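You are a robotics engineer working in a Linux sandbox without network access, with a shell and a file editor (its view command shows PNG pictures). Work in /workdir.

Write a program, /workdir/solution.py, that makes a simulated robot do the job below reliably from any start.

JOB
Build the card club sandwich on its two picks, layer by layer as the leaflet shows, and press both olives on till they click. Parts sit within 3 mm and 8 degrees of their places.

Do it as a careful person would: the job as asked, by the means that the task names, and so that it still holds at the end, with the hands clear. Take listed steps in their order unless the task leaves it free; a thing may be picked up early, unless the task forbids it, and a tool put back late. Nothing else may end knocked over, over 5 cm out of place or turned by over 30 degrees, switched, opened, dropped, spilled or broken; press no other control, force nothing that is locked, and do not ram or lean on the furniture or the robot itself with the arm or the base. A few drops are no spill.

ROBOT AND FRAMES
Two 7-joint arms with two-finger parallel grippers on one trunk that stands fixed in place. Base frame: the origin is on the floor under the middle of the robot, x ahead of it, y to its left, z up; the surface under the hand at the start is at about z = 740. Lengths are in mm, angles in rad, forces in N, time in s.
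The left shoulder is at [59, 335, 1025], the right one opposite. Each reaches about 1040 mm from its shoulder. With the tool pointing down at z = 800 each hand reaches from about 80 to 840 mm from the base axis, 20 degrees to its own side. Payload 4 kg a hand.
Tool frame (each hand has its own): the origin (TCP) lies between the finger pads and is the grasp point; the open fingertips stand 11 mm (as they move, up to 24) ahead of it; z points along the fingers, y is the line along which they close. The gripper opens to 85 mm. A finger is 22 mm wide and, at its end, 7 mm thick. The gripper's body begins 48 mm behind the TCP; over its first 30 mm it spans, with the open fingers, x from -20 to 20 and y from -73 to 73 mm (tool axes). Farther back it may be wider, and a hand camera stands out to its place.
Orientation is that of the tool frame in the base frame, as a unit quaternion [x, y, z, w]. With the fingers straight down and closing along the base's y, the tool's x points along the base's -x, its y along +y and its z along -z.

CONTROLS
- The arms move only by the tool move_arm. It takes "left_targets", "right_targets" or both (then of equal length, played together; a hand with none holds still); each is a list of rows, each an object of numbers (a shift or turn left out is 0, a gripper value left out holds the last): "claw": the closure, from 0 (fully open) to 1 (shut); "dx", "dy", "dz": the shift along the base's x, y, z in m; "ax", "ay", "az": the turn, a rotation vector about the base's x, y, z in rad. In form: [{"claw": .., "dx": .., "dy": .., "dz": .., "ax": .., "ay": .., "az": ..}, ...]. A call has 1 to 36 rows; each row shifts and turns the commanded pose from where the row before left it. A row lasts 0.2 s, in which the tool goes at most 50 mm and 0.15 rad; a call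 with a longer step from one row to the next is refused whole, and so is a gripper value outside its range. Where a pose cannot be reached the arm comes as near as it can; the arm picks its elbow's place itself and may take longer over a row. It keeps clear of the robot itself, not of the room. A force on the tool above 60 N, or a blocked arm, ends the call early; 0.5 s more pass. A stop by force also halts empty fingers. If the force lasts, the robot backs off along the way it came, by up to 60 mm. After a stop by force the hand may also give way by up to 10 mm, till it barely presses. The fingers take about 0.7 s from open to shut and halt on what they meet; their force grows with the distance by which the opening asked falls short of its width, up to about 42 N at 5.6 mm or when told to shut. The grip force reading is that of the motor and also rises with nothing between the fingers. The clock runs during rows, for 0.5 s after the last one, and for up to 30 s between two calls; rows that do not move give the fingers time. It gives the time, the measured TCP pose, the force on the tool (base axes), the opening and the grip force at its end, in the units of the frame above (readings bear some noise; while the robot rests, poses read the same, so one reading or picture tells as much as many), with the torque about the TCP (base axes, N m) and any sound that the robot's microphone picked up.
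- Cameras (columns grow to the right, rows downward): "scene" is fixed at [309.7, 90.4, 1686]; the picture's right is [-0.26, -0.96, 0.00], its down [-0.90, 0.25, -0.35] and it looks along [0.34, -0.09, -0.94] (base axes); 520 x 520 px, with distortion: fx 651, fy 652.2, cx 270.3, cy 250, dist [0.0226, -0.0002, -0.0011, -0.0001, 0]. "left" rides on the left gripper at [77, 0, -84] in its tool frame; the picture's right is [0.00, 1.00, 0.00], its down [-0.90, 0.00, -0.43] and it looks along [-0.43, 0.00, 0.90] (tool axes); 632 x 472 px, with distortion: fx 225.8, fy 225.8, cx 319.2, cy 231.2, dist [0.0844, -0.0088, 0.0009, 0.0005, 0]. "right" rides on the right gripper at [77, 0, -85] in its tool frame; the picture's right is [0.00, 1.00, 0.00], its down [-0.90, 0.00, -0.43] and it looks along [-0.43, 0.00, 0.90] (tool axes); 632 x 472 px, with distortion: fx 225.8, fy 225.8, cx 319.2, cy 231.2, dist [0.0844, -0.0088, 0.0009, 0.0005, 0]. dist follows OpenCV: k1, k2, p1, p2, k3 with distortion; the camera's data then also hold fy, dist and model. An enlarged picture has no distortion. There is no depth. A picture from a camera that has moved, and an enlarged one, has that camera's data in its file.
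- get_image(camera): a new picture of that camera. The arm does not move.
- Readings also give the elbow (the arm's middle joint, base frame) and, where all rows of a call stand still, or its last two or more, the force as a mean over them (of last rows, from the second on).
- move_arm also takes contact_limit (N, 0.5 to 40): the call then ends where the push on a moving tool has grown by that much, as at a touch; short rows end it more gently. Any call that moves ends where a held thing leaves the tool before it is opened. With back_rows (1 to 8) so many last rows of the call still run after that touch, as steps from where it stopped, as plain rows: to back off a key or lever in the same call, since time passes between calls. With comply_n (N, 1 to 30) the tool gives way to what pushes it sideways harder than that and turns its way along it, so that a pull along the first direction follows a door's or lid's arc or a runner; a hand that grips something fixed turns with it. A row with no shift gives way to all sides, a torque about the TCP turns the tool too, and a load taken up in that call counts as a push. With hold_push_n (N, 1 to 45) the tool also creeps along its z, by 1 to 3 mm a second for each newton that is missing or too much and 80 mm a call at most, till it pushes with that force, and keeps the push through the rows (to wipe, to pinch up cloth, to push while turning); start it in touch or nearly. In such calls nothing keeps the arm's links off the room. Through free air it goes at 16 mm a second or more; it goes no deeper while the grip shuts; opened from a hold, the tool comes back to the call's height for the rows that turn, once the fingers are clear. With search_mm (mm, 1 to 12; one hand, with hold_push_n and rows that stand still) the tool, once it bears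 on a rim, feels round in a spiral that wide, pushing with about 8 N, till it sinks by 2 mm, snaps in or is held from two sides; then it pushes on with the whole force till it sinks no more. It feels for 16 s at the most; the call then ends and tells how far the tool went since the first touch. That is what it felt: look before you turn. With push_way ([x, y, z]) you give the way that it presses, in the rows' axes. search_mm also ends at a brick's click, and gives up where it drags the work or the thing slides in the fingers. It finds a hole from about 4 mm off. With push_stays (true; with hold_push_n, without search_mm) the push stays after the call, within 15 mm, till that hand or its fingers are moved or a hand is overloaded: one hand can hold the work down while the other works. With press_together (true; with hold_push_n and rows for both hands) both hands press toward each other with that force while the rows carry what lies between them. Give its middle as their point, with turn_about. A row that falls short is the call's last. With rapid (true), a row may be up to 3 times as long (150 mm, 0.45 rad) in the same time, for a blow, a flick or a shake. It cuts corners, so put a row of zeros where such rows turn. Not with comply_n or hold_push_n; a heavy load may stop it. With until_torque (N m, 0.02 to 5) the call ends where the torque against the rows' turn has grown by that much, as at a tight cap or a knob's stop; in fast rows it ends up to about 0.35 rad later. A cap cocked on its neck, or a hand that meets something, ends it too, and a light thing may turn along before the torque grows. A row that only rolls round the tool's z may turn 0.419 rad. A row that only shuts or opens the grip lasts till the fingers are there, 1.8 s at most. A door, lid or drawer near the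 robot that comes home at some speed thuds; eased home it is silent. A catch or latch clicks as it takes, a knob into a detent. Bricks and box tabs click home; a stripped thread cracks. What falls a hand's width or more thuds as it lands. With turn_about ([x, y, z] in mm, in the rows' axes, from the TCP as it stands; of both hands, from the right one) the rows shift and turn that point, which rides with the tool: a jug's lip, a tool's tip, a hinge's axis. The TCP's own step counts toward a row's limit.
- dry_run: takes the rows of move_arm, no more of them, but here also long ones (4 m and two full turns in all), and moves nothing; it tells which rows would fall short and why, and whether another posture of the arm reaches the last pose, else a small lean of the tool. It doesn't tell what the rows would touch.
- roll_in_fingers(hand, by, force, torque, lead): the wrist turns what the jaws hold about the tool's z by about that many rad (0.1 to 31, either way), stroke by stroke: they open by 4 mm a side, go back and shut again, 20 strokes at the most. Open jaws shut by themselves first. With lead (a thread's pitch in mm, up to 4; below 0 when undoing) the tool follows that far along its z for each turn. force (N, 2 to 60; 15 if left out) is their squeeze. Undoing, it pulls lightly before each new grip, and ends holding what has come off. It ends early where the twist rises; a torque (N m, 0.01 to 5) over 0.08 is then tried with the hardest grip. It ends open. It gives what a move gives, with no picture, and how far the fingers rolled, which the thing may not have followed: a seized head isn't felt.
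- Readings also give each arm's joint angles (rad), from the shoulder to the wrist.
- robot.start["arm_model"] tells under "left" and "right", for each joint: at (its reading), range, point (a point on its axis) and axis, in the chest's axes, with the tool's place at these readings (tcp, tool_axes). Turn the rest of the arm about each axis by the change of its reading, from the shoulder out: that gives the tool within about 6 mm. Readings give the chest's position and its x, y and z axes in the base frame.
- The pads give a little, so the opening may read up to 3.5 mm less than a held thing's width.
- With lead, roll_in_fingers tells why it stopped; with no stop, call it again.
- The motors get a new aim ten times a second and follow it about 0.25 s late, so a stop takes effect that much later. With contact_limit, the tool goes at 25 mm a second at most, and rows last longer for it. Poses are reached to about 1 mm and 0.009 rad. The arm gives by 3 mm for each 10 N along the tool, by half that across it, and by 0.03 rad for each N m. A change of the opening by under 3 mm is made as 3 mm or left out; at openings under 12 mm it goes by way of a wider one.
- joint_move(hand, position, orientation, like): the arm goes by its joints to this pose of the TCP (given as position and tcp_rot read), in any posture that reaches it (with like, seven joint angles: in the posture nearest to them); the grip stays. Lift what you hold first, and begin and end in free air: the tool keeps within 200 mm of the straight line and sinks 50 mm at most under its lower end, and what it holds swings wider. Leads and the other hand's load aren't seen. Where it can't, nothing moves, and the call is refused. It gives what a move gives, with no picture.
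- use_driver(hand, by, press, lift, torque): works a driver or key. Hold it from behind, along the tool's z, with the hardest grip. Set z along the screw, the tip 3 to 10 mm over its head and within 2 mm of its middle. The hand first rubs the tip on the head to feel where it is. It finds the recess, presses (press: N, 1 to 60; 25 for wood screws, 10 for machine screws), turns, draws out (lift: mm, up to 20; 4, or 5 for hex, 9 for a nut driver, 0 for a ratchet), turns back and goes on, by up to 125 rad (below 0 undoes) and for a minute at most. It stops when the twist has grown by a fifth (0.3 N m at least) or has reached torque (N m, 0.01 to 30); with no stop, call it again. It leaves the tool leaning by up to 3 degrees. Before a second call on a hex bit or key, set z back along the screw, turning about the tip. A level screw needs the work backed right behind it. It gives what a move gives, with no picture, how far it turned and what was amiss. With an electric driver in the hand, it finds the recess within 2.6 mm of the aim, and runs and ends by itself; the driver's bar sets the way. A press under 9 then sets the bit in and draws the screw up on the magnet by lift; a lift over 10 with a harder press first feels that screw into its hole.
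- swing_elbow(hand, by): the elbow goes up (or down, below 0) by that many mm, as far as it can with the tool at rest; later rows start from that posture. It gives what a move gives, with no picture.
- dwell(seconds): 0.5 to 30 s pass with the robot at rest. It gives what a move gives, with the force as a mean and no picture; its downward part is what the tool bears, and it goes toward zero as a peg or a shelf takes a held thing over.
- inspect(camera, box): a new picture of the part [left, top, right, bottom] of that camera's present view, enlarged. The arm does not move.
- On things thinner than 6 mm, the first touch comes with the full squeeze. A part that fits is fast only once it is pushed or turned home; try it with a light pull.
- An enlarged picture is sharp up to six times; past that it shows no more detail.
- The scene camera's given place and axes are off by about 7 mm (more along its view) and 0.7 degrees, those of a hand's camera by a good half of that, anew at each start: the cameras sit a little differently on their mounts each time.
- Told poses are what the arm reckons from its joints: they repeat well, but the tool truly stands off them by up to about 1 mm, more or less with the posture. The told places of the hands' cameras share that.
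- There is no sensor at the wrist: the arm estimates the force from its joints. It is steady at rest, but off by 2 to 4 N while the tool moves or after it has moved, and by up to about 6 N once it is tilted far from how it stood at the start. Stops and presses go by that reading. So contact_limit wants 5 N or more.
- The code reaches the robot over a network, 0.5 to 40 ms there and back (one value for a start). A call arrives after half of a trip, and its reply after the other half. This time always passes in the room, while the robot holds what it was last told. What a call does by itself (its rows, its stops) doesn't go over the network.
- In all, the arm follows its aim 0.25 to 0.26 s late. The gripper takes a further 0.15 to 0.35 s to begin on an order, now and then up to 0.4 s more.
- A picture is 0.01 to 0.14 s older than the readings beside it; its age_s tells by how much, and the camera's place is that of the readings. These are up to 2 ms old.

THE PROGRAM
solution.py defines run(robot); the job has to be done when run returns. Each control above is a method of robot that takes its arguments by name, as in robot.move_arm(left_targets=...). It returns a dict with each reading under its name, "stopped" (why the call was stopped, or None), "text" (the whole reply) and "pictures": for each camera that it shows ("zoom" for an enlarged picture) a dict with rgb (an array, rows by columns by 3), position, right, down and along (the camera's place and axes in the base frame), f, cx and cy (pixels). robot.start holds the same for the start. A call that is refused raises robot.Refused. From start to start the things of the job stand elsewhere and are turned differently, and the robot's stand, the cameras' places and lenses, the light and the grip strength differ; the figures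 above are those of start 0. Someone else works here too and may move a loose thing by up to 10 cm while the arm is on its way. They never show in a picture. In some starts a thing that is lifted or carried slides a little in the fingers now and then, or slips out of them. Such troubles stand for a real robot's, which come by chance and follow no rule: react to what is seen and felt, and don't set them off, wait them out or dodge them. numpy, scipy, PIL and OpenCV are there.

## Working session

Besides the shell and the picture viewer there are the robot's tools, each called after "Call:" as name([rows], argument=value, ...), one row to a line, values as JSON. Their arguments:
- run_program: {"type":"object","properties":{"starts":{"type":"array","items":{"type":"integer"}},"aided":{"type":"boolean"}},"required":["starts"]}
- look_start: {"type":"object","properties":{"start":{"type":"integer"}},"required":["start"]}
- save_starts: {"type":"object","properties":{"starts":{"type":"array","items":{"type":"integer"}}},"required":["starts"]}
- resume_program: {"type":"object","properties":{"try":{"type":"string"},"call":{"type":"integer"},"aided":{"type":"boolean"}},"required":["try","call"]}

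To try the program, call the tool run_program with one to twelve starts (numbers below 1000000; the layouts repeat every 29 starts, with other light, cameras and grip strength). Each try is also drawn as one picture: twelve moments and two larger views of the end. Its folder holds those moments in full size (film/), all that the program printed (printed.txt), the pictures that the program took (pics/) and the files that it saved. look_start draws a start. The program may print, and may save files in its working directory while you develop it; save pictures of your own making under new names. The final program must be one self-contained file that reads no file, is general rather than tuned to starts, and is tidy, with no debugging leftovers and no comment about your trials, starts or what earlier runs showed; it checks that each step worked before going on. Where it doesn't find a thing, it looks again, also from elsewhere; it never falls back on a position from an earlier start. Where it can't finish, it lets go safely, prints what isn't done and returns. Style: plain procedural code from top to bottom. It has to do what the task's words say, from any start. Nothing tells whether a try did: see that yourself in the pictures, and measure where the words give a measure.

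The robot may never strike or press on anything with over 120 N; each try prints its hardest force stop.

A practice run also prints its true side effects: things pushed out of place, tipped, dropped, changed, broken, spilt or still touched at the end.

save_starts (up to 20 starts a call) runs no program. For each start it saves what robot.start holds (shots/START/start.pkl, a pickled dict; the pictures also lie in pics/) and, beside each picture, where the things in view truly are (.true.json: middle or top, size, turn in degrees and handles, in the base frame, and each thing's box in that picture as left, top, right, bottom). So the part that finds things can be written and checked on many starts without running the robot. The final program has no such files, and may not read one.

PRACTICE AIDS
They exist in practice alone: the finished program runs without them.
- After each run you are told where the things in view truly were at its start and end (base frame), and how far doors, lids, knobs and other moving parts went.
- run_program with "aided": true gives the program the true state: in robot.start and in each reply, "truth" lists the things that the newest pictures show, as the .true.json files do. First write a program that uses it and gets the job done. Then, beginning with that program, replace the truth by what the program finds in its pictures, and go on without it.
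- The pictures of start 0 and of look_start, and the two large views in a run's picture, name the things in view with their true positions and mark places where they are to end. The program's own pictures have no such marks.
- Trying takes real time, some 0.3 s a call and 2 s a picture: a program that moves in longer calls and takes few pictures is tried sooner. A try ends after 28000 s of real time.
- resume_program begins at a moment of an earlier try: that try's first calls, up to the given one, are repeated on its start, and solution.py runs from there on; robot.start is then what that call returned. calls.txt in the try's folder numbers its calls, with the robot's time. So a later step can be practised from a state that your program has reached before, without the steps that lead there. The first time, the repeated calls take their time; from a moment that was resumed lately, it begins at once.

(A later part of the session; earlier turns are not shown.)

```bash
cd /workdir && cat build.sh && ./build.sh final && wc -l solution.py && sed -n 1,420p solution.py
```

```text
#!/bin/sh
cd /workdir
if [ "$1" = final ]; then cat src/[a-e]_*.py | grep -v '#DEV' > solution.py; else cat src/[a-e]_*.py src/z_dev.py > solution.py; fi
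python3 -m py_compile solution.py && wc -l solution.py
1294 solution.py
1294 solution.py
"""Builds the card club sandwich on its two picks and presses the olives on.

A pose is a pair (point, axes) in mm. What the robot knows of the room is kept in W.
"""
import functools
import itertools

import cv2
import numpy as np
from scipy.optimize import least_squares
from scipy.spatial.transform import Rotation as Rot

W = {}

# The robot.
UP = np.array([0.0, 0.0, 1.0])
SIDE = {'left': 1.0, 'right': -1.0}
UPPER_ARM, FOREARM, WRIST, REACH = 420.8, 314.4, 309.5, 722.0
CORNERS = np.array([[x, y, z] for x in (-1, 1) for y in (-1, 1) for z in (-1, 1)], float)

# Heights above the floor, and half sizes.
TABLE = 740.0
FELT, PEDESTAL, RIM, NAPKIN, SAFE_Z = TABLE + 5, TABLE + 13, TABLE + 16, TABLE + 23, TABLE + 120
TRAY_OUT, TRAY_IN, BOARD, CELL = np.array([140.0, 330.0]), np.array([129.0, 319.0]), np.array([75.0, 57.5]), 9.6

# The parts, in the leaflet's order. A tint is (log red/green, log blue/green) against the tray's felt;
# radii give the outline and holds the angles to grip at.
ANGLES = np.radians(np.arange(0, 360, 3.75))
RING = np.column_stack([np.cos(ANGLES), np.sin(ANGLES), 0 * ANGLES])
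COS, SIN = np.abs(RING[:, 0]), np.abs(RING[:, 1])
TOAST = np.minimum(29 / np.maximum(COS, SIN), 48 / (COS + SIN))
HAM = ((COS / 30) ** 3.65 + (SIN / 28.6) ** 3.65) ** (-1 / 3.65)
LAYERS = {
    'lettuce': dict(thick=5, tint=(-0.25, -1.1), radii=29 + 2 * np.cos(12 * ANGLES), holds=range(15, 360, 30)),
    'tomato': dict(thick=6, tint=(1.45, -0.45), radii=28 + 0 * ANGLES, holds=range(0, 360, 30)),
    'onion': dict(thick=5, tint=(0.6, 0.52), radii=26 + 0 * ANGLES, holds=range(0, 360, 30)),
    'pale toast': dict(thick=9, tint=(0.22, -0.35), radii=TOAST, holds=range(0, 360, 90)),
    'ham': dict(thick=5, tint=(0.5, -0.05), radii=HAM, holds=range(0, 360, 90)),
    'cheese': dict(thick=5, tint=(0.3, -1.2), radii=np.minimum(36.1 / (COS + SIN), 33.5), holds=range(45, 360, 90)),
    'seeded toast': dict(thick=9, tint=(0.55, -0.85), radii=TOAST, holds=range(0, 360, 90)),
}
OLIVES = ('first olive', 'second olive')
OLIVE_TINT, CAP_TINT = (-0.05, -1.05), (1.45, -0.35)
BASE_THICK, PICK_APART, PICK_TOP, OLIVE_REST = 9.0, 14.0, 68.0, 68.3

# The share of an outline that has to show for a thing to count as seen, and for the search to end.
SEEN, SURE = 0.6, 0.85

# Round parts as (height, radius).
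OLIVE = ((-12, 5.8), (-9, 7.95), (-6, 8.7), (0, 9.0), (3, 8.95), (6, 8.45), (9, 6.8), (10.7, 5.0), (12, 3.7))
CAP = ((11.7, 3.7), (12.4, 3.2), (12.95, 1.85), (13.15, 0.1))
PICK = ((0, 2.5), (PICK_TOP - 6, 2.5), (PICK_TOP, 0.7))


# ---------------------------------------------------------------- geometry

def unit(v):
    return np.asarray(v, float) / np.linalg.norm(v)


def heading(deg):
    return np.array([np.cos(np.radians(deg)), np.sin(np.radians(deg)), 0.0])


def bearing(v):
    return np.degrees(np.arctan2(v[1], v[0]))


def turn(rotvec):
    return cv2.Rodrigues(np.asarray(rotvec, float))[0]


def spin(deg):
    return turn(UP * np.radians(deg))


def swing(a, b):
    """The least turn that takes direction a to direction b."""
    axis = np.cross(a, b) + 1e-9 * np.cross(a, (0.6, 0.8, 0.1))
    return turn(unit(axis) * np.arccos(np.clip(a @ b, -1, 1)))


def apart(R, Q):
    return np.degrees(np.arccos(np.clip((np.trace(R.T @ Q) - 1) / 2, -1, 1)))


def orient(yaw, tilt=0.0, roll=0.0):
    """Tool axes, fingers down: at yaw 0 the camera looks ahead; a positive tilt lowers the camera."""
    return spin(yaw) @ turn([np.radians(roll), 0, 0]) @ turn([0, np.pi - np.radians(tilt), 0])


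def chain(a, b):
    return a[0] + a[1] @ b[0], a[1] @ b[1]


def invert(pose):
    return -pose[0] @ pose[1], pose[1].T


def shifted(pose, by):
    return pose[0] + by, pose[1]


def placed(pose, points):
    return pose[0] + points @ pose[1].T


def revolve(profile, every=3):
    return np.vstack([RING[::every] * r + UP * z for z, r in profile])


def rectangle(half, step):
    """Points along a rectangle's sides and the sides' directions."""
    corners = np.array([[1, -1, 0], [1, 1, 0], [-1, 1, 0], [-1, -1, 0]]) * np.r_[half, 0]
    sides = [np.linspace(a, b, int(np.linalg.norm(b - a) / step), endpoint=False)
             for a, b in zip(corners, np.roll(corners, -1, 0))]
    return np.vstack(sides), np.vstack([np.tile(unit(s[1] - s[0]), (len(s), 1)) for s in sides])


def body(name):
    """Points on a part's surface, in its own frame."""
    if name in OLIVES:
        return revolve(OLIVE + CAP, 6)
    rim, half = RING * LAYERS[name]['radii'][:, None], UP * LAYERS[name]['thick'] / 2
    return np.vstack([rim + half, rim - half, rim[::6] / 2 + half])


def height(name):
    return 24.0 if name in OLIVES else LAYERS[name]['thick']


def pick(side):
    """The foot of a pick in the board's frame."""
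    return np.array([PICK_APART * side, 0.0, 0.0])


# ---------------------------------------------------------------- the arms

def shoulder(hand):
    return np.array([59.0, 335.0 * SIDE[hand], 1025.0])


def tool(hand):
    r = W['reading']
    return np.array(r[hand + '_position'], float), Rot.from_quat(r[hand + '_tcp_rot']).as_matrix()


def gap(hand):
    return W['reading'][hand + '_finger_gap']


def joints(hand):
    return np.array(W['reading'][hand + '_joint angles'])


def tip_z(opening):
    """How far the fingertips stand ahead of the TCP."""
    return 24.0 - 0.93 * (57.15 - np.sqrt(57.15 ** 2 - (opening / 2 - 5.0) ** 2))


def hand_boxes(opening):
    """Middles and half sizes of boxes round the hand: six for the fingers, then body, wrist and camera."""
    g, t = opening / 2, tip_z(opening)
    finger = [[-11, 11, g, g + 7, t - 38, t], [-11, 11, g, g + 13.5, t - 40, t - 7],
              [-20, 20, min(g, 0.7 * g + 2.7), g + 33, -50, t - 39]]
    b = np.array(finger + [[x0, x1, -y1, -y0, z0, z1] for x0, x1, y0, y1, z0, z1 in finger] +
                 [[-22, 22, -75, 75, -75, -47], [-44, 44, -44, 44, -150, -92], [-54, 54, -56, 56, -360, -136],
                  [36, 107, -20, 20, -124, -77], [-63, -25, -22, 22, -130, -77], [0, 86, -52, 52, -168, -127]], float)
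    return (b[:, 0::2] + b[:, 1::2]) / 2, (b[:, 1::2] - b[:, 0::2]) / 2


def hand_corners(pose, opening):
    mid, half = hand_boxes(opening)
    return placed(pose, mid[:, None] + half[:, None] * CORNERS)


def lowest(pose, opening):
    return hand_corners(pose, opening)[..., 2].min()


def leaflet_x(z):
    """How near the leaflet, which leans back behind the tray, may be at that height."""
    return W['tray'][0][0] + TRAY_OUT[0] + 22 + 0.7 * (z - TABLE)


def overreach(pose, opening):
    """How far the hand stands into the room kept for the leaflet."""
    corners = hand_corners(pose, opening)
    return np.max(corners[..., 0] - leaflet_x(corners[..., 2]))


def joint_pair(roll, bend):
    return turn([0, 0, roll]) @ turn([0, bend, 0])


def forward(hand, q):
    """The tool's pose at these joint angles."""
    s = SIDE[hand]
    upper = joint_pair(-s * q[0], q[1])
    fore = upper @ joint_pair(s * q[2], q[3])
    R = fore @ joint_pair(s * q[4], q[5]) @ joint_pair(s * q[6] + np.pi, 0)
    return shoulder(hand) + UPPER_ARM * upper[:, 2] + FOREARM * fore[:, 2] + WRIST * R[:, 2], R


def arm_span(hand, pose):
    """From the shoulder to the wrist."""
    return pose[0] - WRIST * pose[1][:, 2] - shoulder(hand)


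def posture(hand, pose, bent=0.35):
    """Joint angles with the elbow up and well inside their ranges, or None."""
    s, arm = SIDE[hand], arm_span(hand, pose)
    d = np.linalg.norm(arm)
    if not 320 < d < REACH:
        return None
    along = (d * d + UPPER_ARM ** 2 - FOREARM ** 2) / (2 * d)
    high = unit(UP - arm * arm[2] / d ** 2)
    wide = s * np.cross(high, arm / d)
    for swivel in (0.0, 0.45, 0.8, -0.3):
        elbow = arm / d * along + np.sqrt(UPPER_ARM ** 2 - along ** 2) * (np.cos(swivel) * high + np.sin(swivel) * wide)
        q = [-s * np.arctan2(elbow[1], elbow[0]), np.arccos(elbow[2] / UPPER_ARM)]
        upper = joint_pair(-s * q[0], q[1])
        f = upper.T @ (arm - elbow) / FOREARM
        q += [s * np.arctan2(f[1], f[0]), np.arccos(f[2])]
        M = (upper @ joint_pair(s * q[2], q[3])).T @ pose[1] * (-1, -1, 1)
        for b in ((1, -1) if M[0, 2] > 0 else (-1, 1)):
            wrist = [s * np.arctan2(b * M[1, 2], b * M[0, 2]), b * np.arccos(np.clip(M[2, 2], -1, 1)),
                     s * np.arctan2(b * M[2, 1], -b * M[2, 0])]
            if elbow[0] > 60 and abs(wrist[0]) < 2.3 and bent < abs(wrist[1]) < 1.85 and abs(wrist[2]) < 2.7:
                return np.array(q + wrist)
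    return None


def within_reach(hand, pose):
    """The pose, drawn back toward the shoulder if it is too far."""
    arm = arm_span(hand, pose)
    over = np.hypot(arm[0], arm[1]) - np.sqrt((REACH - 1) ** 2 - arm[2] ** 2)
    return shifted(pose, -max(over, 0) * heading(bearing(arm)))


def aloft(hand, pose):
    """The pose, raised till the hand clears everything on the tray."""
    return within_reach(hand, shifted(pose, UP * max(SAFE_Z - lowest(pose, gap(hand)), 0)))


def stands_at(hand, pose, within):
    return np.linalg.norm(tool(hand)[0] - pose[0]) < within and apart(tool(hand)[1], pose[1]) < within


def move(robot, hand, goal, step=20.0, **options):
    """A straight move; False if it was stopped or fell short."""
    p, R = tool(hand)
    d, w = goal[0] - p, Rot.from_matrix(goal[1] @ R.T).as_rotvec()
    n = min(int(max(np.linalg.norm(d) / step, np.linalg.norm(w) / 0.1)) + 1, 35)
    row = dict(zip(('dx', 'dy', 'dz', 'ax', 'ay', 'az'), map(float, np.r_[d / 1000, w] / n)))
    W['reading'] = robot.move_arm(**{hand + '_targets': [row] * n + [{'dx': 0.0}]}, **options)
    W['clicked'] |= any(sound in W['reading']['text'] for sound in ('snap', 'click'))
    return not W['reading']['stopped'] and stands_at(hand, goal, 6)


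def claw(robot, hand, opening):
    W['reading'] = robot.move_arm(**{hand + '_targets': [{'claw': float(np.clip(1 - opening / 85, 0, 1))}]})


def rise(robot, hand):
    if lowest(tool(hand), gap(hand)) < SAFE_Z - 4:
        move(robot, hand, aloft(hand, tool(hand)))
    return lowest(tool(hand), gap(hand)) > SAFE_Z - 12


def in_the_clear(hand, pose):
    """The pose, raised over the tray and drawn back from the leaflet."""
    pose = aloft(hand, shifted(pose, UP * 10))
    return shifted(pose, (-max(overreach(pose, gap(hand)) + 20, 0), 0, 0))


def cross(robot, hand, goal, like, splits=4):
    """A move by the joints into the posture nearest to like, in halves where the hand would dip or swing out."""
    path = [forward(hand, q) for q in np.linspace(joints(hand), like, 9)]
    slack = np.linspace(tool(hand)[0] - path[0][0], goal[0] - path[-1][0], 9)
    path = [shifted(pose, by) for pose, by in zip(path, slack)]
    clear = all(lowest(pose, gap(hand)) > SAFE_Z - 10 and overreach(pose, gap(hand)) < 0 for pose in path[1:-1])
    if clear or not splits:
        try:
            W['reading'] = robot.joint_move(hand=hand, position=goal[0].tolist(), like=like.tolist(),
                                            orientation=Rot.from_matrix(goal[1]).as_quat().tolist())
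            return not W['reading']['stopped']
        except robot.Refused:
            if not splits:
                return move(robot, hand, goal)
    return (cross(robot, hand, in_the_clear(hand, path[4]), (joints(hand) + like) / 2, splits - 1) and
            cross(robot, hand, goal, like, splits - 1))


def travel(robot, hand, goal):
    """Up, across above everything on the tray, and gently down again; the other hand makes room first."""
    for other in W['busy'] - {hand}:
        park(robot, other)
    W['busy'].add(hand)
    over = aloft(hand, goal)
    like = posture(hand, over)
    like = posture(hand, over, 0.0) if like is None else like
    if like is None or not rise(robot, hand) or not cross(robot, hand, over, like):
        return False
    return np.linalg.norm(over[0] - goal[0]) < 2 or move(robot, hand, goal, contact_limit=8)


def park(robot, hand):
    busy, W['busy'] = W['busy'] - {hand}, set()
    for _ in range(3):
        if travel(robot, hand, (np.array([430.0, 470.0 * SIDE[hand], 1000.0]), orient(180))):
            break
    W['busy'] = busy


# ---------------------------------------------------------------- the hands' cameras

def told_pose(pic):
    axes = np.column_stack([pic['right'], pic['down'], pic['along']])
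    return np.array(pic['position'], float), Rot.from_matrix(axes).as_matrix()


def picture(robot, hand, point, radius):
    """An enlarged picture of the ball of that radius round the point."""
    f, cx, cy, rows, columns = W['lens'][hand]
    x, y, z = placed(invert(chain(tool(hand), W['mount'][hand])), point) - W['fix'][hand][:3]
    z = max(z, 20.0)
    h = np.clip(f * radius * np.sqrt(x * x + y * y + z * z) / z ** 2, rows / 12, rows / 2)
    w = h * columns / rows
    u, v = np.clip(cx + f * x / z, w, columns - w), np.clip(cy + f * y / z, h, rows - h)
    pic = robot.inspect(camera=hand, box=[int(round(a)) for a in (u - w, v - h, u + w, v + h)])['pictures']['zoom']
    view = dict(hand=hand, rgb=cv2.GaussianBlur(pic['rgb'].astype(np.float32), (0, 0), 0.9), f=pic['f'],
                mid=np.array([pic['cx'], pic['cy']]), told=told_pose(pic),
                fingers=hand_corners(tool(hand), gap(hand))[:7])
    return view


def camera(view, fix=None):
    """The camera's pose, corrected for how it sits on its mount."""
    fix = W['fix'][view['hand']] if fix is None else fix
    return chain(view['told'], (fix[:3], turn(fix[3:])))


def project(view, points, fix=None):
    c, C = camera(view, fix)
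    q = (points - c) @ C
    return view['mid'] + view['f'] * q[..., :2] / np.maximum(q[..., 2:], 1.0)


def colours(view, pixels):
    return cv2.remap(view['rgb'], pixels.astype(np.float32), None, cv2.INTER_LINEAR)


def flatten(view, plane, half, step=1.0):
    """The picture as it falls on a square of the plane, and that square's points."""
    a = np.arange(-half, half + step / 2, step)
    grid = plane[0] + a[None, :, None] * plane[1][:, 0] + a[:, None, None] * plane[1][:, 1]
    return colours(view, project(view, grid)), grid


def tints(rgb):
    light = np.log(rgb + 4)
    return light[..., ::2] - light[..., 1:2]


def likeness(view, rgb, tint):
    """Near 1 where the colour has that tint, whatever the light."""
    d, size = tints(rgb) - W['felt'][view['hand']] - tint, np.hypot(*tint)
    depth, hue = d @ tint / size, d @ (-tint[1], tint[0]) / size
    return np.exp(-0.5 * (depth / (0.1 + 0.28 * size)) ** 2 - 0.5 * (hue / (0.08 + 0.1 * size)) ** 2).astype(np.float32)


def disc(radius):
    a = np.arange(-int(radius), int(radius) + 1)
    return (np.hypot(a, a[:, None]) <= radius).astype(np.uint8)


def disc_mean(image, radius):
    return cv2.filter2D(image, -1, disc(radius) / disc(radius).sum(), borderType=cv2.BORDER_CONSTANT)


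def peaks(score, least, spacing, count):
    """The highest points of a map as (row, column), some way apart."""
    score, found = score.astype(np.float32), []
    while len(found) < count and score.max() > least:
        found.append(np.unravel_index(score.argmax(), score.shape))
        cv2.circle(score, (int(found[-1][1]), int(found[-1][0])), spacing, float(least), -1)
    return found


def best_match(feature, grid, pattern, size, yaws):
    """The level pose at which pattern(x, y) matches the feature map best."""
    step = np.linalg.norm(grid[0, 1] - grid[0, 0])
    a = step * np.arange(-int(size / step), int(size / step) + 1)
    points = np.dstack(np.meshgrid(a, a))
    best = (-np.inf, None)
    for yaw in yaws:
        kernel = pattern(*np.moveaxis(points @ spin(yaw)[:2, :2], 2, 0)).astype(np.float32)
        score = cv2.filter2D(feature.astype(np.float32), -1, kernel, borderType=cv2.BORDER_CONSTANT)
        if score.max() > best[0]:
            best = score.max(), (grid[np.unravel_index(score.argmax(), score.shape)], spin(yaw))
    return best[1]


def fill_hull(mask, pixels):
    return cv2.fillConvexPoly(mask, cv2.convexHull(np.round(pixels).astype(np.int32)), 1)


def in_sight(view, pixels, solids):
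    """Which pixels lie in the picture and behind neither the fingers nor one of the solids."""
    mask = np.pad(np.zeros(np.array(view['rgb'].shape[:2]) - 16, np.uint8), 8, constant_values=1)
    for solid in list(view['fingers']) + list(solids):
        fill_hull(mask, project(view, solid))
    u, v = np.clip(np.round(pixels).astype(int), 0, np.array(mask.shape[::-1]) - 1).T
    return mask[v, u] == 0


def find_edges(view, pixels, across, reach, change):
    """How far along across the clearest edge lies; change, unless None, tells how the colour has to change there."""
    t = np.arange(-int(reach) - 3, int(reach) + 4)
```

```bash
cd /workdir && sed -n 420,860p solution.py
```

```text
    t = np.arange(-int(reach) - 3, int(reach) + 4)
    last = np.array(view['rgb'].shape[1::-1]) - 1
    profile = colours(view, np.clip(pixels[:, None] + across[:, None] * t[:, None], 0, last))
    d = (profile[:, 2:] - profile[:, :-2]) / (profile.mean((1, 2)) + 12)[:, None, None]
    grey = d.mean(2, keepdims=True)
    g = np.linalg.norm(2.5 * (d - grey) + 0.6 * grey, axis=2) if change is None else (d * change[:, None]).sum(2)
    crest = (g[:, 1:-1] >= g[:, :-2]) & (g[:, 1:-1] >= g[:, 2:])
    i, rows = np.argmax(g[:, 1:-1] * crest * np.exp(-0.7 * (t[2:-2] / (reach + 1)) ** 2), 1), np.arange(len(g))
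    a, b, c = g[rows, i], g[rows, i + 1], g[rows, i + 2]
    return t[i + 2] + np.clip(0.5 * (a - c) / np.minimum(a - 2 * b + c, -1e-6), -1, 1), crest[rows, i] & (b > 0.06)


def refine(view, edges, guess, doubt, reaches, solids=()):
    """Fits a thing's edges to the picture, from a guess that is in doubt by so much (mm and degrees, on its own axes).

    edges(eye) gives points and tangents in the thing's frame, and the change of colour toward each
    tangent's left. The result holds the pose, the points, which of them were in sight and which of these
    lie on an edge in the picture.
    """
    doubt = np.array(doubt, float) * np.repeat([1, np.pi / 180], 3)
    pose_at = lambda x: chain(guess, (x[:3] * doubt[:3], turn(x[3:] * doubt[3:])))
    x = np.zeros(6)
    for reach in reaches:
        pose = pose_at(x)
        eye = placed(invert(pose), camera(view)[0])
        points, tangents, change = edges(eye)
        scale = view['f'] / np.linalg.norm(eye)
        pixels = project(view, placed(pose, points))
        along = project(view, placed(pose, points + 0.2 * tangents)) - pixels
        across = along[:, ::-1] * (1, -1) / (np.linalg.norm(along, axis=1, keepdims=True) + 1e-9)
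        seen = in_sight(view, pixels, solids)
        offset, found = find_edges(view, pixels, across, reach * scale, change)
        found &= seen
        marks = pixels + across * offset[:, None]
        miss = lambda x: ((project(view, placed(pose_at(x), points)) - marks) * across).sum(1) / scale
        soft = 0.15 + 0.2 * reach
        for power in (0.25, 0.6, 0.6):
            weight = found / (0.45 * (1 + (miss(x) / soft) ** 2) ** power)
            x = least_squares(lambda x: np.r_[miss(x) * weight, x], x, method='lm', max_nfev=30).x
    hit = found & (np.abs(miss(x)) < max(0.35, 0.7 / scale))
    fit = dict(pose=pose_at(x), points=points, seen=seen, hit=hit, marks=marks, across=across, view=view)
    return fit


def share(fit, which=slice(None), least=12):
    """The share of the points in sight that lie on an edge."""
    return fit['hit'][which].sum() / max(fit['seen'][which].sum(), least)


def silhouette(vertices, eye, count):
    """Points and tangents along the outline of a convex solid as the eye sees it."""
    q = (vertices - eye) @ swing(UP, unit(eye - vertices.mean(0)))
    flat = (1000 * q[:, :2] / q[:, 2:]).astype(np.float32)
    loop = cv2.convexHull(flat, returnPoints=False)[:, 0]
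    loop = np.r_[loop, loop[0]]
    length = np.r_[0, np.cumsum(np.linalg.norm(np.diff(flat[loop], axis=0), axis=1))]
    at = np.interp((np.arange(count) + 0.5) / count * length[-1], length, np.arange(len(loop)))
    start, side = vertices[loop[at.astype(int)]], np.diff(vertices[loop], axis=0)[at.astype(int)]
    return start + side * (at % 1)[:, None], side / np.linalg.norm(side, axis=1, keepdims=True)


# ---------------------------------------------------------------- finding things in a picture

def tray_pattern(x, y):
    inside = np.minimum(TRAY_IN[0] - np.abs(x), TRAY_IN[1] - np.abs(y))
    return np.sign(inside) * (np.abs(inside) < 14)


def tray_edges(eye):
    points, tangents = rectangle(TRAY_IN, 10)
    return points, tangents, np.tile((-1.5, 0, 1.5), (len(points), 1))


def fit_tray(view, guess):
    fit = refine(view, tray_edges, guess, (8, 8, 2, 0.3, 0.3, 2), (6, 3, 1.5))
    if share(fit, least=60) > 0.6:
        W['tray'] = np.r_[fit['pose'][0][:2], FELT], spin(bearing(fit['pose'][1][:, 0]))
    return share(fit, least=60) > 0.6


def see_tray(view):
    """Finds the tray by its bluish felt, and takes the felt's tint as this camera's grey."""
    rgb, grid = flatten(view, (np.array([650.0, 0.0, FELT]), np.eye(3)), 600, 3.0)
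    lit = rgb.max(2) > 25
    blue = np.where(lit, np.clip(tints(rgb) @ (-1, 1), -0.7, 0.4), -0.2)
    if not fit_tray(view, best_match(blue, grid, tray_pattern, 370, range(-20, 21, 2))):
        return False
    felt = (np.abs(placed(invert(W['tray']), grid)[..., :2]) < TRAY_IN).all(2) & lit
    W['felt'][view['hand']] = np.median(tints(rgb)[felt], 0)
    return True


def napkin_pattern(x, y):
    """The light and dark stripes that cross the gingham's border round the bottom toast."""
    stripes = ((0.5 - np.floor(x / CELL + 5) % 2) * (np.abs(y) > 3 * CELL) +
               (0.5 - np.floor(5 - y / CELL) % 2) * (np.abs(x) > 3 * CELL))
    return stripes * (np.maximum(np.abs(x), np.abs(y)) < 5 * CELL)


@functools.cache
def napkin_edges():
    line, place = (a.ravel() for a in np.meshgrid(np.arange(-4, 5), np.add.outer(np.arange(-5, 5), (0.3, 0.7))))
    keep = np.maximum(np.abs(line), np.abs(place)) > 3.2
    line, place, sign = line[keep], place[keep], np.where(line[keep] % 2, 1.0, -1.0)
    points = CELL * np.vstack([np.column_stack([line, place, 0 * line]), np.column_stack([place, -line, 0 * line])])
    return points, np.repeat([[0.0, -1, 0], [-1, 0, 0]], len(line), 0), np.outer(np.r_[sign, sign], (0, 1, 0))


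def pick_solids(board):
    return [placed(board, revolve(((W['stack'], 2.5),) + PICK[1:]) + pick(side)) for side in (-1, 1)]


def fit_napkin(view, guess, solids, lean):
    solids = [placed(guess, revolve(((0, 35), (W['stack'], 34))))] + pick_solids(guess) + list(solids)
    return refine(view, lambda eye: napkin_edges(), guess, (4, 4, 4, lean, lean, 3), (3, 2, 1), solids)


def fit_board(view, guess, solids=(), lean=0.01):
    """Fits the napkin's checks and, if they agree, notes where the board stands."""
    fit = fit_napkin(view, guess, solids, lean)
    fit['good'] = share(fit, least=40) > 0.87
    if fit['good']:
        W['board'] = fit['pose'][0], spin(bearing(fit['pose'][1][:, 0]))
    return fit


def checks_seen(view, pose):
    """How many of the napkin's edges show where that pose has them."""
    points, tangents, change = napkin_edges()
    beside = np.array([points + side * np.cross(UP, tangents) for side in (1.5, -1.5)])
    left, right = colours(view, project(view, placed(pose, beside)))[..., 1] + 10
    return np.sum(np.log(left / right) * change[:, 1] > 0.15)


def see_board(view, solids=(), lean=0.01):
    """Looks for the napkin where it was, then all over the tray, and compares the poses whose checks look alike."""
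    rough = fit_napkin(view, W['board'], solids, lean) if 'board' in W else None
    if rough is None or share(rough, least=40) < 0.7:
        rgb, grid = flatten(view, (np.r_[W['tray'][0][:2], NAPKIN], np.eye(3)), 320, 1.6)
        light = np.log(rgb[..., 1] + 10)
        on_tray = (np.abs(placed(invert(W['tray']), grid)[..., :2]) < TRAY_OUT + 15).all(2)
        feature = np.clip(light - cv2.blur(light, (12, 12)), -0.3, 0.3) * on_tray
        rough = fit_napkin(view, best_match(feature, grid, napkin_pattern, 68, range(0, 360, 4)), solids, lean)
    steps = [CELL * np.array([x, y, 0.0]) for x in range(-4, 5) for y in range(-4, 5)]
    alike = [chain(rough['pose'], (step, spin(yaw))) for step in steps for yaw in range(0, 360, 90)]
    return fit_board(view, max(alike, key=lambda pose: checks_seen(view, pose)), solids, lean)


def pick_edges(side, eye):
    points, tangents = silhouette(revolve(PICK) + pick(side), eye, 160)
    bare = points[:, 2] > W['stack'] + 1
    return points[bare], tangents[bare], None


def layer_edges(name, eye):
    """The outline, at the lower face where the side shows, and then the rims of the holes."""
    half = LAYERS[name]['thick'] / 2
    rim = RING * LAYERS[name]['radii'][:, None]
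    tangents = np.roll(rim, -1, 0) - np.roll(rim, 1, 0)
    side_seen = ((eye - rim) * np.cross(tangents, UP)).sum(1) > 0
    rim[:, 2] = np.where(side_seen, -half, half)
    holes = np.vstack([3 * RING[::4] + pick(side) + UP * half for side in (-1, 1)])
    tangents = np.vstack([tangents] + 2 * [np.cross(UP, RING[::4])])
    return np.vstack([rim, holes]), tangents, None


def spot_layer(view, name, near, half):
    """Likely poses in the plane of near: a patch of the layer's tint with two dark holes."""
    lift = near[1][:, 2] * LAYERS[name]['thick'] / 2
    rgb, grid = flatten(view, shifted(near, lift), half + 30)
    patch = disc_mean(cv2.morphologyEx(likeness(view, rgb, LAYERS[name]['tint']), cv2.MORPH_CLOSE, disc(2)), 23)
    dark = disc_mean(cv2.morphologyEx(np.log(rgb.max(2) + 10), cv2.MORPH_BLACKHAT, disc(5)), 2.3)
    yaws = np.arange(-90, 90, 4)
    look = lambda d: cv2.warpAffine(dark, np.column_stack([np.eye(2), d[:2]]), dark.shape)
    pairs = np.array([np.minimum(look(PICK_APART * heading(a)), look(-PICK_APART * heading(a))) for a in yaws])
    score = patch ** 2 * np.sqrt(np.maximum(pairs.max(0), 0)) * (patch > 0.3)
    return [(grid[at] - lift, near[1] @ spin(yaws[pairs[:, at[0], at[1]].argmax()]))
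            for at in peaks(score, 0.06, 8 if half < 40 else 30, 3)]


def has_tint(view, name, pose):
    face = flatten(view, shifted(pose, pose[1][:, 2] * height(name) / 2), 17)[0]
    return likeness(view, face, LAYERS[name]['tint']).mean() > 0.3


def see_layer(view, name, near, half):
    """How well, and in which pose, the layer shows within half of near, perhaps tipped."""
    best = (0.0, near)
    tips = [heading(a) * angle for angle, step in ((0.35, 90), (0.85, 45)) for a in range(0, 360, step)]
    for tip in [np.zeros(3)] + tips:
        tipped = near[0], near[1] @ turn(tip)
        guesses = spot_layer(view, name, tipped, half)[:2] + [tipped]
        for reaches, guess in itertools.product(((4, 3, 2, 1, 0.7), (1, 1, 0.7)), guesses):
            fit = refine(view, lambda eye: layer_edges(name, eye), guess, (8, 8, 8, 10, 10, 10), reaches)
            outline, holes = share(fit, slice(len(RING)), 40), share(fit, slice(len(RING), None), 20)
            quality = min(outline, 0.2 + holes) * has_tint(view, name, fit['pose'])
            best = (quality, fit['pose']) if quality > best[0] else best
            if best[0] > SURE:
                return best
    return best


def olive_edges(eye):
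    points, tangents = silhouette(revolve(OLIVE, 2), eye, 72)
    cap, round_cap = silhouette(revolve(CAP), eye, 24)
    shows = (eye[2] > 12) | (cap[:, 2] > 12.3) & (eye[2] > -0.2 * np.linalg.norm(eye))
    return np.vstack([points, cap[shows]]), np.vstack([tangents, round_cap[shows]]), None


def spot_olives(view, near, half):
    """Places within half of near where a small green patch shows, each taken along the line of sight to the ground."""
    rgb, grid = flatten(view, (near, np.eye(3)), half + 30)
    green, eye = likeness(view, rgb, OLIVE_TINT), camera(view)[0]
    fall = (np.arange(SAFE_Z, TABLE, -1.0) - eye[2]) / (near[2] - eye[2])
    spots = peaks(disc_mean(green, 8) - disc_mean(green, 20), 0.235, 14, 5)
    lines = [eye + np.outer(fall, grid[at] - eye) for at in spots]
    return [line[np.argmax(line[:, 2] <= ground(line) + 9)] for line in lines]


def walls_before(view, point):
    """The pieces of the tray's rim that stand between the camera and the point."""
    eye, p = placed(invert(W['tray']), np.array([camera(view)[0], point]))
    walls = []
    for axis in (0, 1):
        wall = np.sign(p[axis]) * (TRAY_OUT[axis] - 3)
        if (eye[axis] - wall) * (p[axis] - wall) < 0 and abs(p[axis] - wall) < 30:
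            along = np.arange(3) == axis
            middle, half = np.where(along, wall, p * (1, 1, 0)), np.where(along, 4, (35, 35, RIM - FELT))
            walls.append(placed(W['tray'], middle + CORNERS * half))
    return walls


def fit_olive(view, guess, doubt, reaches=(1.5, 1, 0.6)):
    fit = refine(view, olive_edges, guess, doubt, reaches, walls_before(view, guess[0]))
    return share(fit, least=45), fit['pose']


def olive_guesses(view, near, reach, axes):
    """Poses within reach of near, the cap along one of the axes, that match the green and red best."""
    facing = swing(UP, unit(camera(view)[0] - near[0]))
    rgb, grid = flatten(view, (near[0], facing), 32, 0.4)
    green, red = likeness(view, rgb, OLIVE_TINT), likeness(view, rgb, CAP_TINT)
    scored, close = [], np.linalg.norm(grid - near[0], axis=2) < reach
    for axis in axes:
        R = swing(near[1][:, 2], axis) @ near[1]
        outlines = [(revolve(part, 6) @ R.T @ facing)[:, :2] / 0.4 + 40 for part in (OLIVE, CAP)]
        flesh, cap = (fill_hull(np.zeros((81, 81), np.uint8), outline).astype(np.float32) for outline in outlines)
        cap = cap if axis @ facing[:, 2] > 0.1 else cap * (1 - flesh)
        score = (cv2.filter2D(green - 0.3, -1, flesh * (1 - cap)) + 2 * cv2.filter2D(red - 0.15, -1, cap)) * close
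        scored.append((score.max(), grid[np.unravel_index(score.argmax(), score.shape)], R))
    guesses = []
    for score, p, R in sorted(scored, key=lambda entry: -entry[0]):
        if score > 150 and all(R[:, 2] @ other[:, 2] < 0.93 for _, other in guesses):
            guesses.append((p, R))
    return guesses


def match_olive(view, guesses, doubt, best):
    """How well, and in which pose, an olive shows near one of the guesses, unless best is as good."""
    for guess in guesses:
        if best[0] < SURE:
            quality, pose = fit_olive(view, fit_olive(view, guess, doubt, (2.5,))[1], doubt)
            best = (quality, pose) if quality > best[0] + 0.07 else best
    return best


def shows_hole(view, pose):
    """Whether the picture is dark where an olive in that pose has its hole."""
    rings = placed(pose, np.array([RING * radius - 12 * UP for radius in (1.5, 4.3)]))
    hole, end = colours(view, project(view, rings)).max(2)
    return np.percentile(hole, 80) < 0.8 * np.percentile(end, 20)


def see_held_olive(view, near):
    """How well, and in which pose, the olive shows between the fingers, where it may have slid and turned."""
    best = fit_olive(view, near, (1.5, 1.5, 1.5, 5, 5, 1))
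    axes = [near[1] @ orient(yaw, tilt)[:, 2] for tilt in range(90, 180, 16) for yaw in range(0, 360, 20)]
    for enough, reach in ((SURE, 8), (SEEN, 20)):
        if best[0] < enough:
            best = match_olive(view, olive_guesses(view, near, reach, axes)[:8], (reach / 4,) * 3 + (12, 12, 1), best)
    return best


def see_loose(view, name, near):
    """How well, and in which pose, a part shows close to near; one that lies flat is set on what is under it."""
    if name in OLIVES:
        quality, (p, R) = match_olive(view, olive_guesses(view, near, 10, [-UP]), (4, 4, 4, 1, 1, 1), (0.0, near))
        if quality < SEEN or not shows_hole(view, (p, R)):
            guesses = olive_guesses(view, near, 10, [heading(a) for a in range(0, 360, 15)] + [UP])
            quality, (p, R) = match_olive(view, guesses[:1], (4, 4, 4, 8, 8, 1), (0.0, near))
        level = UP * np.sign(R[2, 2]) if abs(R[2, 2]) > 0.7 else heading(bearing(R[:, 2]))
    else:
        (quality, (p, R)), level = see_layer(view, name, near, 25), UP
    flat, ray = swing(R[:, 2], level) @ R, p - camera(view)[0]
    drop = ground(p) - placed((p, flat), body(name))[:, 2].min()
    most_drop, most_lean = (3.5 + 0.02 * np.linalg.norm(ray), 16) if name in OLIVES else (3.5, 3)
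    if abs(drop) < most_drop and apart(flat, R) < most_lean:
        p, R = p + ray * drop / ray[2], flat
    surface = placed((p, R), body(name))
    sunk = max(ground(surface).min() - surface[:, 2].min(), 0)
    return quality * (p[2] > ground(p) - 1), (p + ray * sunk / ray[2], R)


def see_threaded(view, name, pose):
    """Whether the part shows in that pose on the picks."""
    most_turn = 15 if name in OLIVES else 6
    for reach in (1.2, 3):
        if name in OLIVES:
            quality, seen = fit_olive(view, pose, (1, 1, 1, 4, 4, 1), (reach, 1, 0.6))
        else:
            fit = refine(view, lambda eye: layer_edges(name, eye), pose, (1, 1, 1, 1.5, 1.5, 1.5), (reach, 1, 1),
                         pick_solids(W['board']))
            quality, seen = share(fit, slice(len(RING)), 40) * has_tint(view, name, pose), fit['pose']
        if quality > SEEN and np.linalg.norm(seen[0] - pose[0]) < 3 and apart(seen[1], pose[1]) < most_turn:
            return True
    return False


# ---------------------------------------------------------------- planning

def ground(points):
    """The height of table, tray, board or stack under the points."""
    beyond = (np.abs(placed(invert(W['tray']), points)[..., :2]) - TRAY_OUT).max(-1)
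    b = placed(invert(W['board']), points)[..., :2]
    return np.select([np.linalg.norm(b, axis=-1) < 35, (np.abs(b) < BOARD).all(-1), beyond > 0, beyond > -6],
                     [NAPKIN + W['stack'], NAPKIN, TABLE, RIM], FELT)


def headroom(pose, opening):
    """How far the hand may sink: its fingers to the ground, its camera and wrist to well above the tray."""
    corners = hand_corners(pose, opening)
    return min(np.min(corners[..., 2] - ground(corners)), corners[7:, :, 2].min() - NAPKIN - 8)


def clutter(name, near, radius=220):
    """Points on all that stands about near, but for the named part."""
    tray, board = W['tray'], W['board']
    solids = [placed(tray, rectangle(TRAY_OUT - inset, 4)[0]) + UP * (RIM - FELT) for inset in (0, 6)]
    solids += [placed(board, rectangle(BOARD, 5)[0]), placed(board, revolve([(W['stack'] - 4, r) for r in (33, 20)]))]
    shaft = revolve([(z, 2.5) for z in np.arange(PICK_TOP, W['stack'], -5)], 24)
    solids += [placed(board, shaft + pick(side)) for side in (-1, 1)]
    solids += [placed(board, body(OLIVES[0]) + pick(side) + UP * OLIVE_REST) for side in W['topped']]
    solids += [revolve(((0, 18), (0, 9)), 6) + np.r_[p[:2], PEDESTAL] for p in W['pedestals'].values()]
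    solids += [placed(pose, body(other)) for other, pose in W['parts'].items() if other != name]
    behind = max([0.0] + [W['parts'][o][0][0] + 18 - leaflet_x(TABLE) for o in OLIVES if o in W['parts']])
    solids += [np.array([(leaflet_x(z) + behind, near[1] + y, z) for y in range(-150, 151, 15)])
               for z in TABLE + np.arange(0, 260, 13)]
    points = np.vstack(solids)
    return points[np.linalg.norm((points - near)[:, :2], axis=1) < radius]


def crowding(pose, opening, points):
    """A cost that grows as the hand comes close to the points."""
    mid, half = hand_boxes(opening)
    room = np.max(np.abs(placed(invert(pose), points)[:, None] - mid) - half, axis=2).min(initial=3)
    return 6 * max(3 - room, 0) + 100 * (room < 0.3)


def effort(hand, poses, start):
    """A cost for going from the posture start through the poses, and the last posture."""
    cost = 0.0
    for pose in poses:
        q = posture(hand, pose)
        if q is None:
            return np.inf, None
        cost += np.abs(q - start).max() + 0.1 * max(np.linalg.norm(arm_span(hand, pose)) - 700, 0)
        start = q
    return cost, start


def free_pick(hand):
    """The farther pick is topped first, so that its olive is not in the way."""
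    return max((side for side in (-1, 1) if side not in W['topped']),
               key=lambda side: np.linalg.norm(placed(W['board'], pick(side)) - shoulder(hand)))


def seats(hand, name):
    """The poses, in the board's frame, in which the part may come to rest; a layer also fits half turned."""
    if name in OLIVES:
        return [(pick(free_pick(hand)) + UP * OLIVE_REST, spin(a)) for a in range(0, 360, 15)]
    return [(UP * (W['stack'] + height(name) / 2), spin(a)) for a in (0, 180)]


def over_seat(name, seat, grip, above):
    """The tool's pose with the part's underside that far above the picks' tips."""
    return chain(chain(W['board'], (np.r_[seat[0][:2], PICK_TOP + above + height(name) / 2], seat[1])), grip)


def release_pose(seat, grip, width):
    """The tool's pose with the part as near to its seat as the fingers allow, and how far off that is."""
    pose = chain(chain(W['board'], seat), grip)
    lift = max(2.0, 1 - headroom(pose, width))
    return shifted(pose, UP * lift), lift


def outlook(hand, hover):
    """A pose near hover from which the camera sees the napkin past what the fingers hold."""
    lean = np.arctan2(hover[1][2, 0], -hover[1][2, 2])
    pose = aloft(hand, (hover[0], hover[1] @ turn([0, np.clip(lean, -0.5, 0.5) - lean, 0])))
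    eye, ray = chain(pose, W['mount'][hand])[0], pose[1] @ (-0.26, 0, 0.97)
    return within_reach(hand, shifted(pose, W['board'][0] - eye - ray * (W['board'][0][2] - eye[2]) / ray[2]))


def choose_seat(hand, name, grip, width, start, points):
    """The cheapest seat for a part held with that grip (the tool's pose in the part's frame), and its cost."""
    best, most_lift = (np.inf, None), 6.5 if name in OLIVES else 14
    if name in OLIVES and abs(grip[1][2, 1]) > 0.3:
        return best
    for seat in seats(hand, name):
        hover = over_seat(name, seat, grip, 10)
        cost, q = effort(hand, [hover], start)
        cost += 25 * (name in LAYERS and seat[1][0, 0] < 0)
        if cost >= best[0]:
            continue
        down, lift = release_pose(seat, grip, width)
        if lift < most_lift:
            cost += effort(hand, [down, aloft(hand, hover), outlook(hand, hover)], q)[0]
            cost += crowding(down, width + 8, points) + 8 * (lift / most_lift) ** 2 + 50 * max(down[1][2, 2] + 0.2, 0)
            best = (cost, seat) if cost < best[0] else best
    return best


def grasp_axes(name, R):
    """Tool axes that suit the part, each with a cost."""
    if name in LAYERS:
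        return [(abs(tilt) * (0.7 if tilt < 0 else 0.9), R @ orient(hold, tilt))
                for hold in LAYERS[name]['holds'] for tilt in (0, -8, 8, -16, 16, -24, -32, -40, -50, -60, -70)]
    found = []
    for yaw in range(0, 360, 15):
        for tilt in (0, -15, 15, -30, -45):
            for roll in (0, -14, 14):
                Q = orient(bearing(R[:, 2]) + yaw, tilt, roll)
                askew = abs(Q[:, 1] @ R[:, 2])
                cost = 0 if askew < 0.1 else 12 if askew > 0.95 else 35
                found.append((cost + 0.05 * abs(tilt) + 0.5 * abs(roll), Q))
    return found


def grasps(name):
    """Ways to take the part, the cheapest first, as (cost, tool pose, the part's width between the pads)."""
    p, R = W['parts'][name]
```

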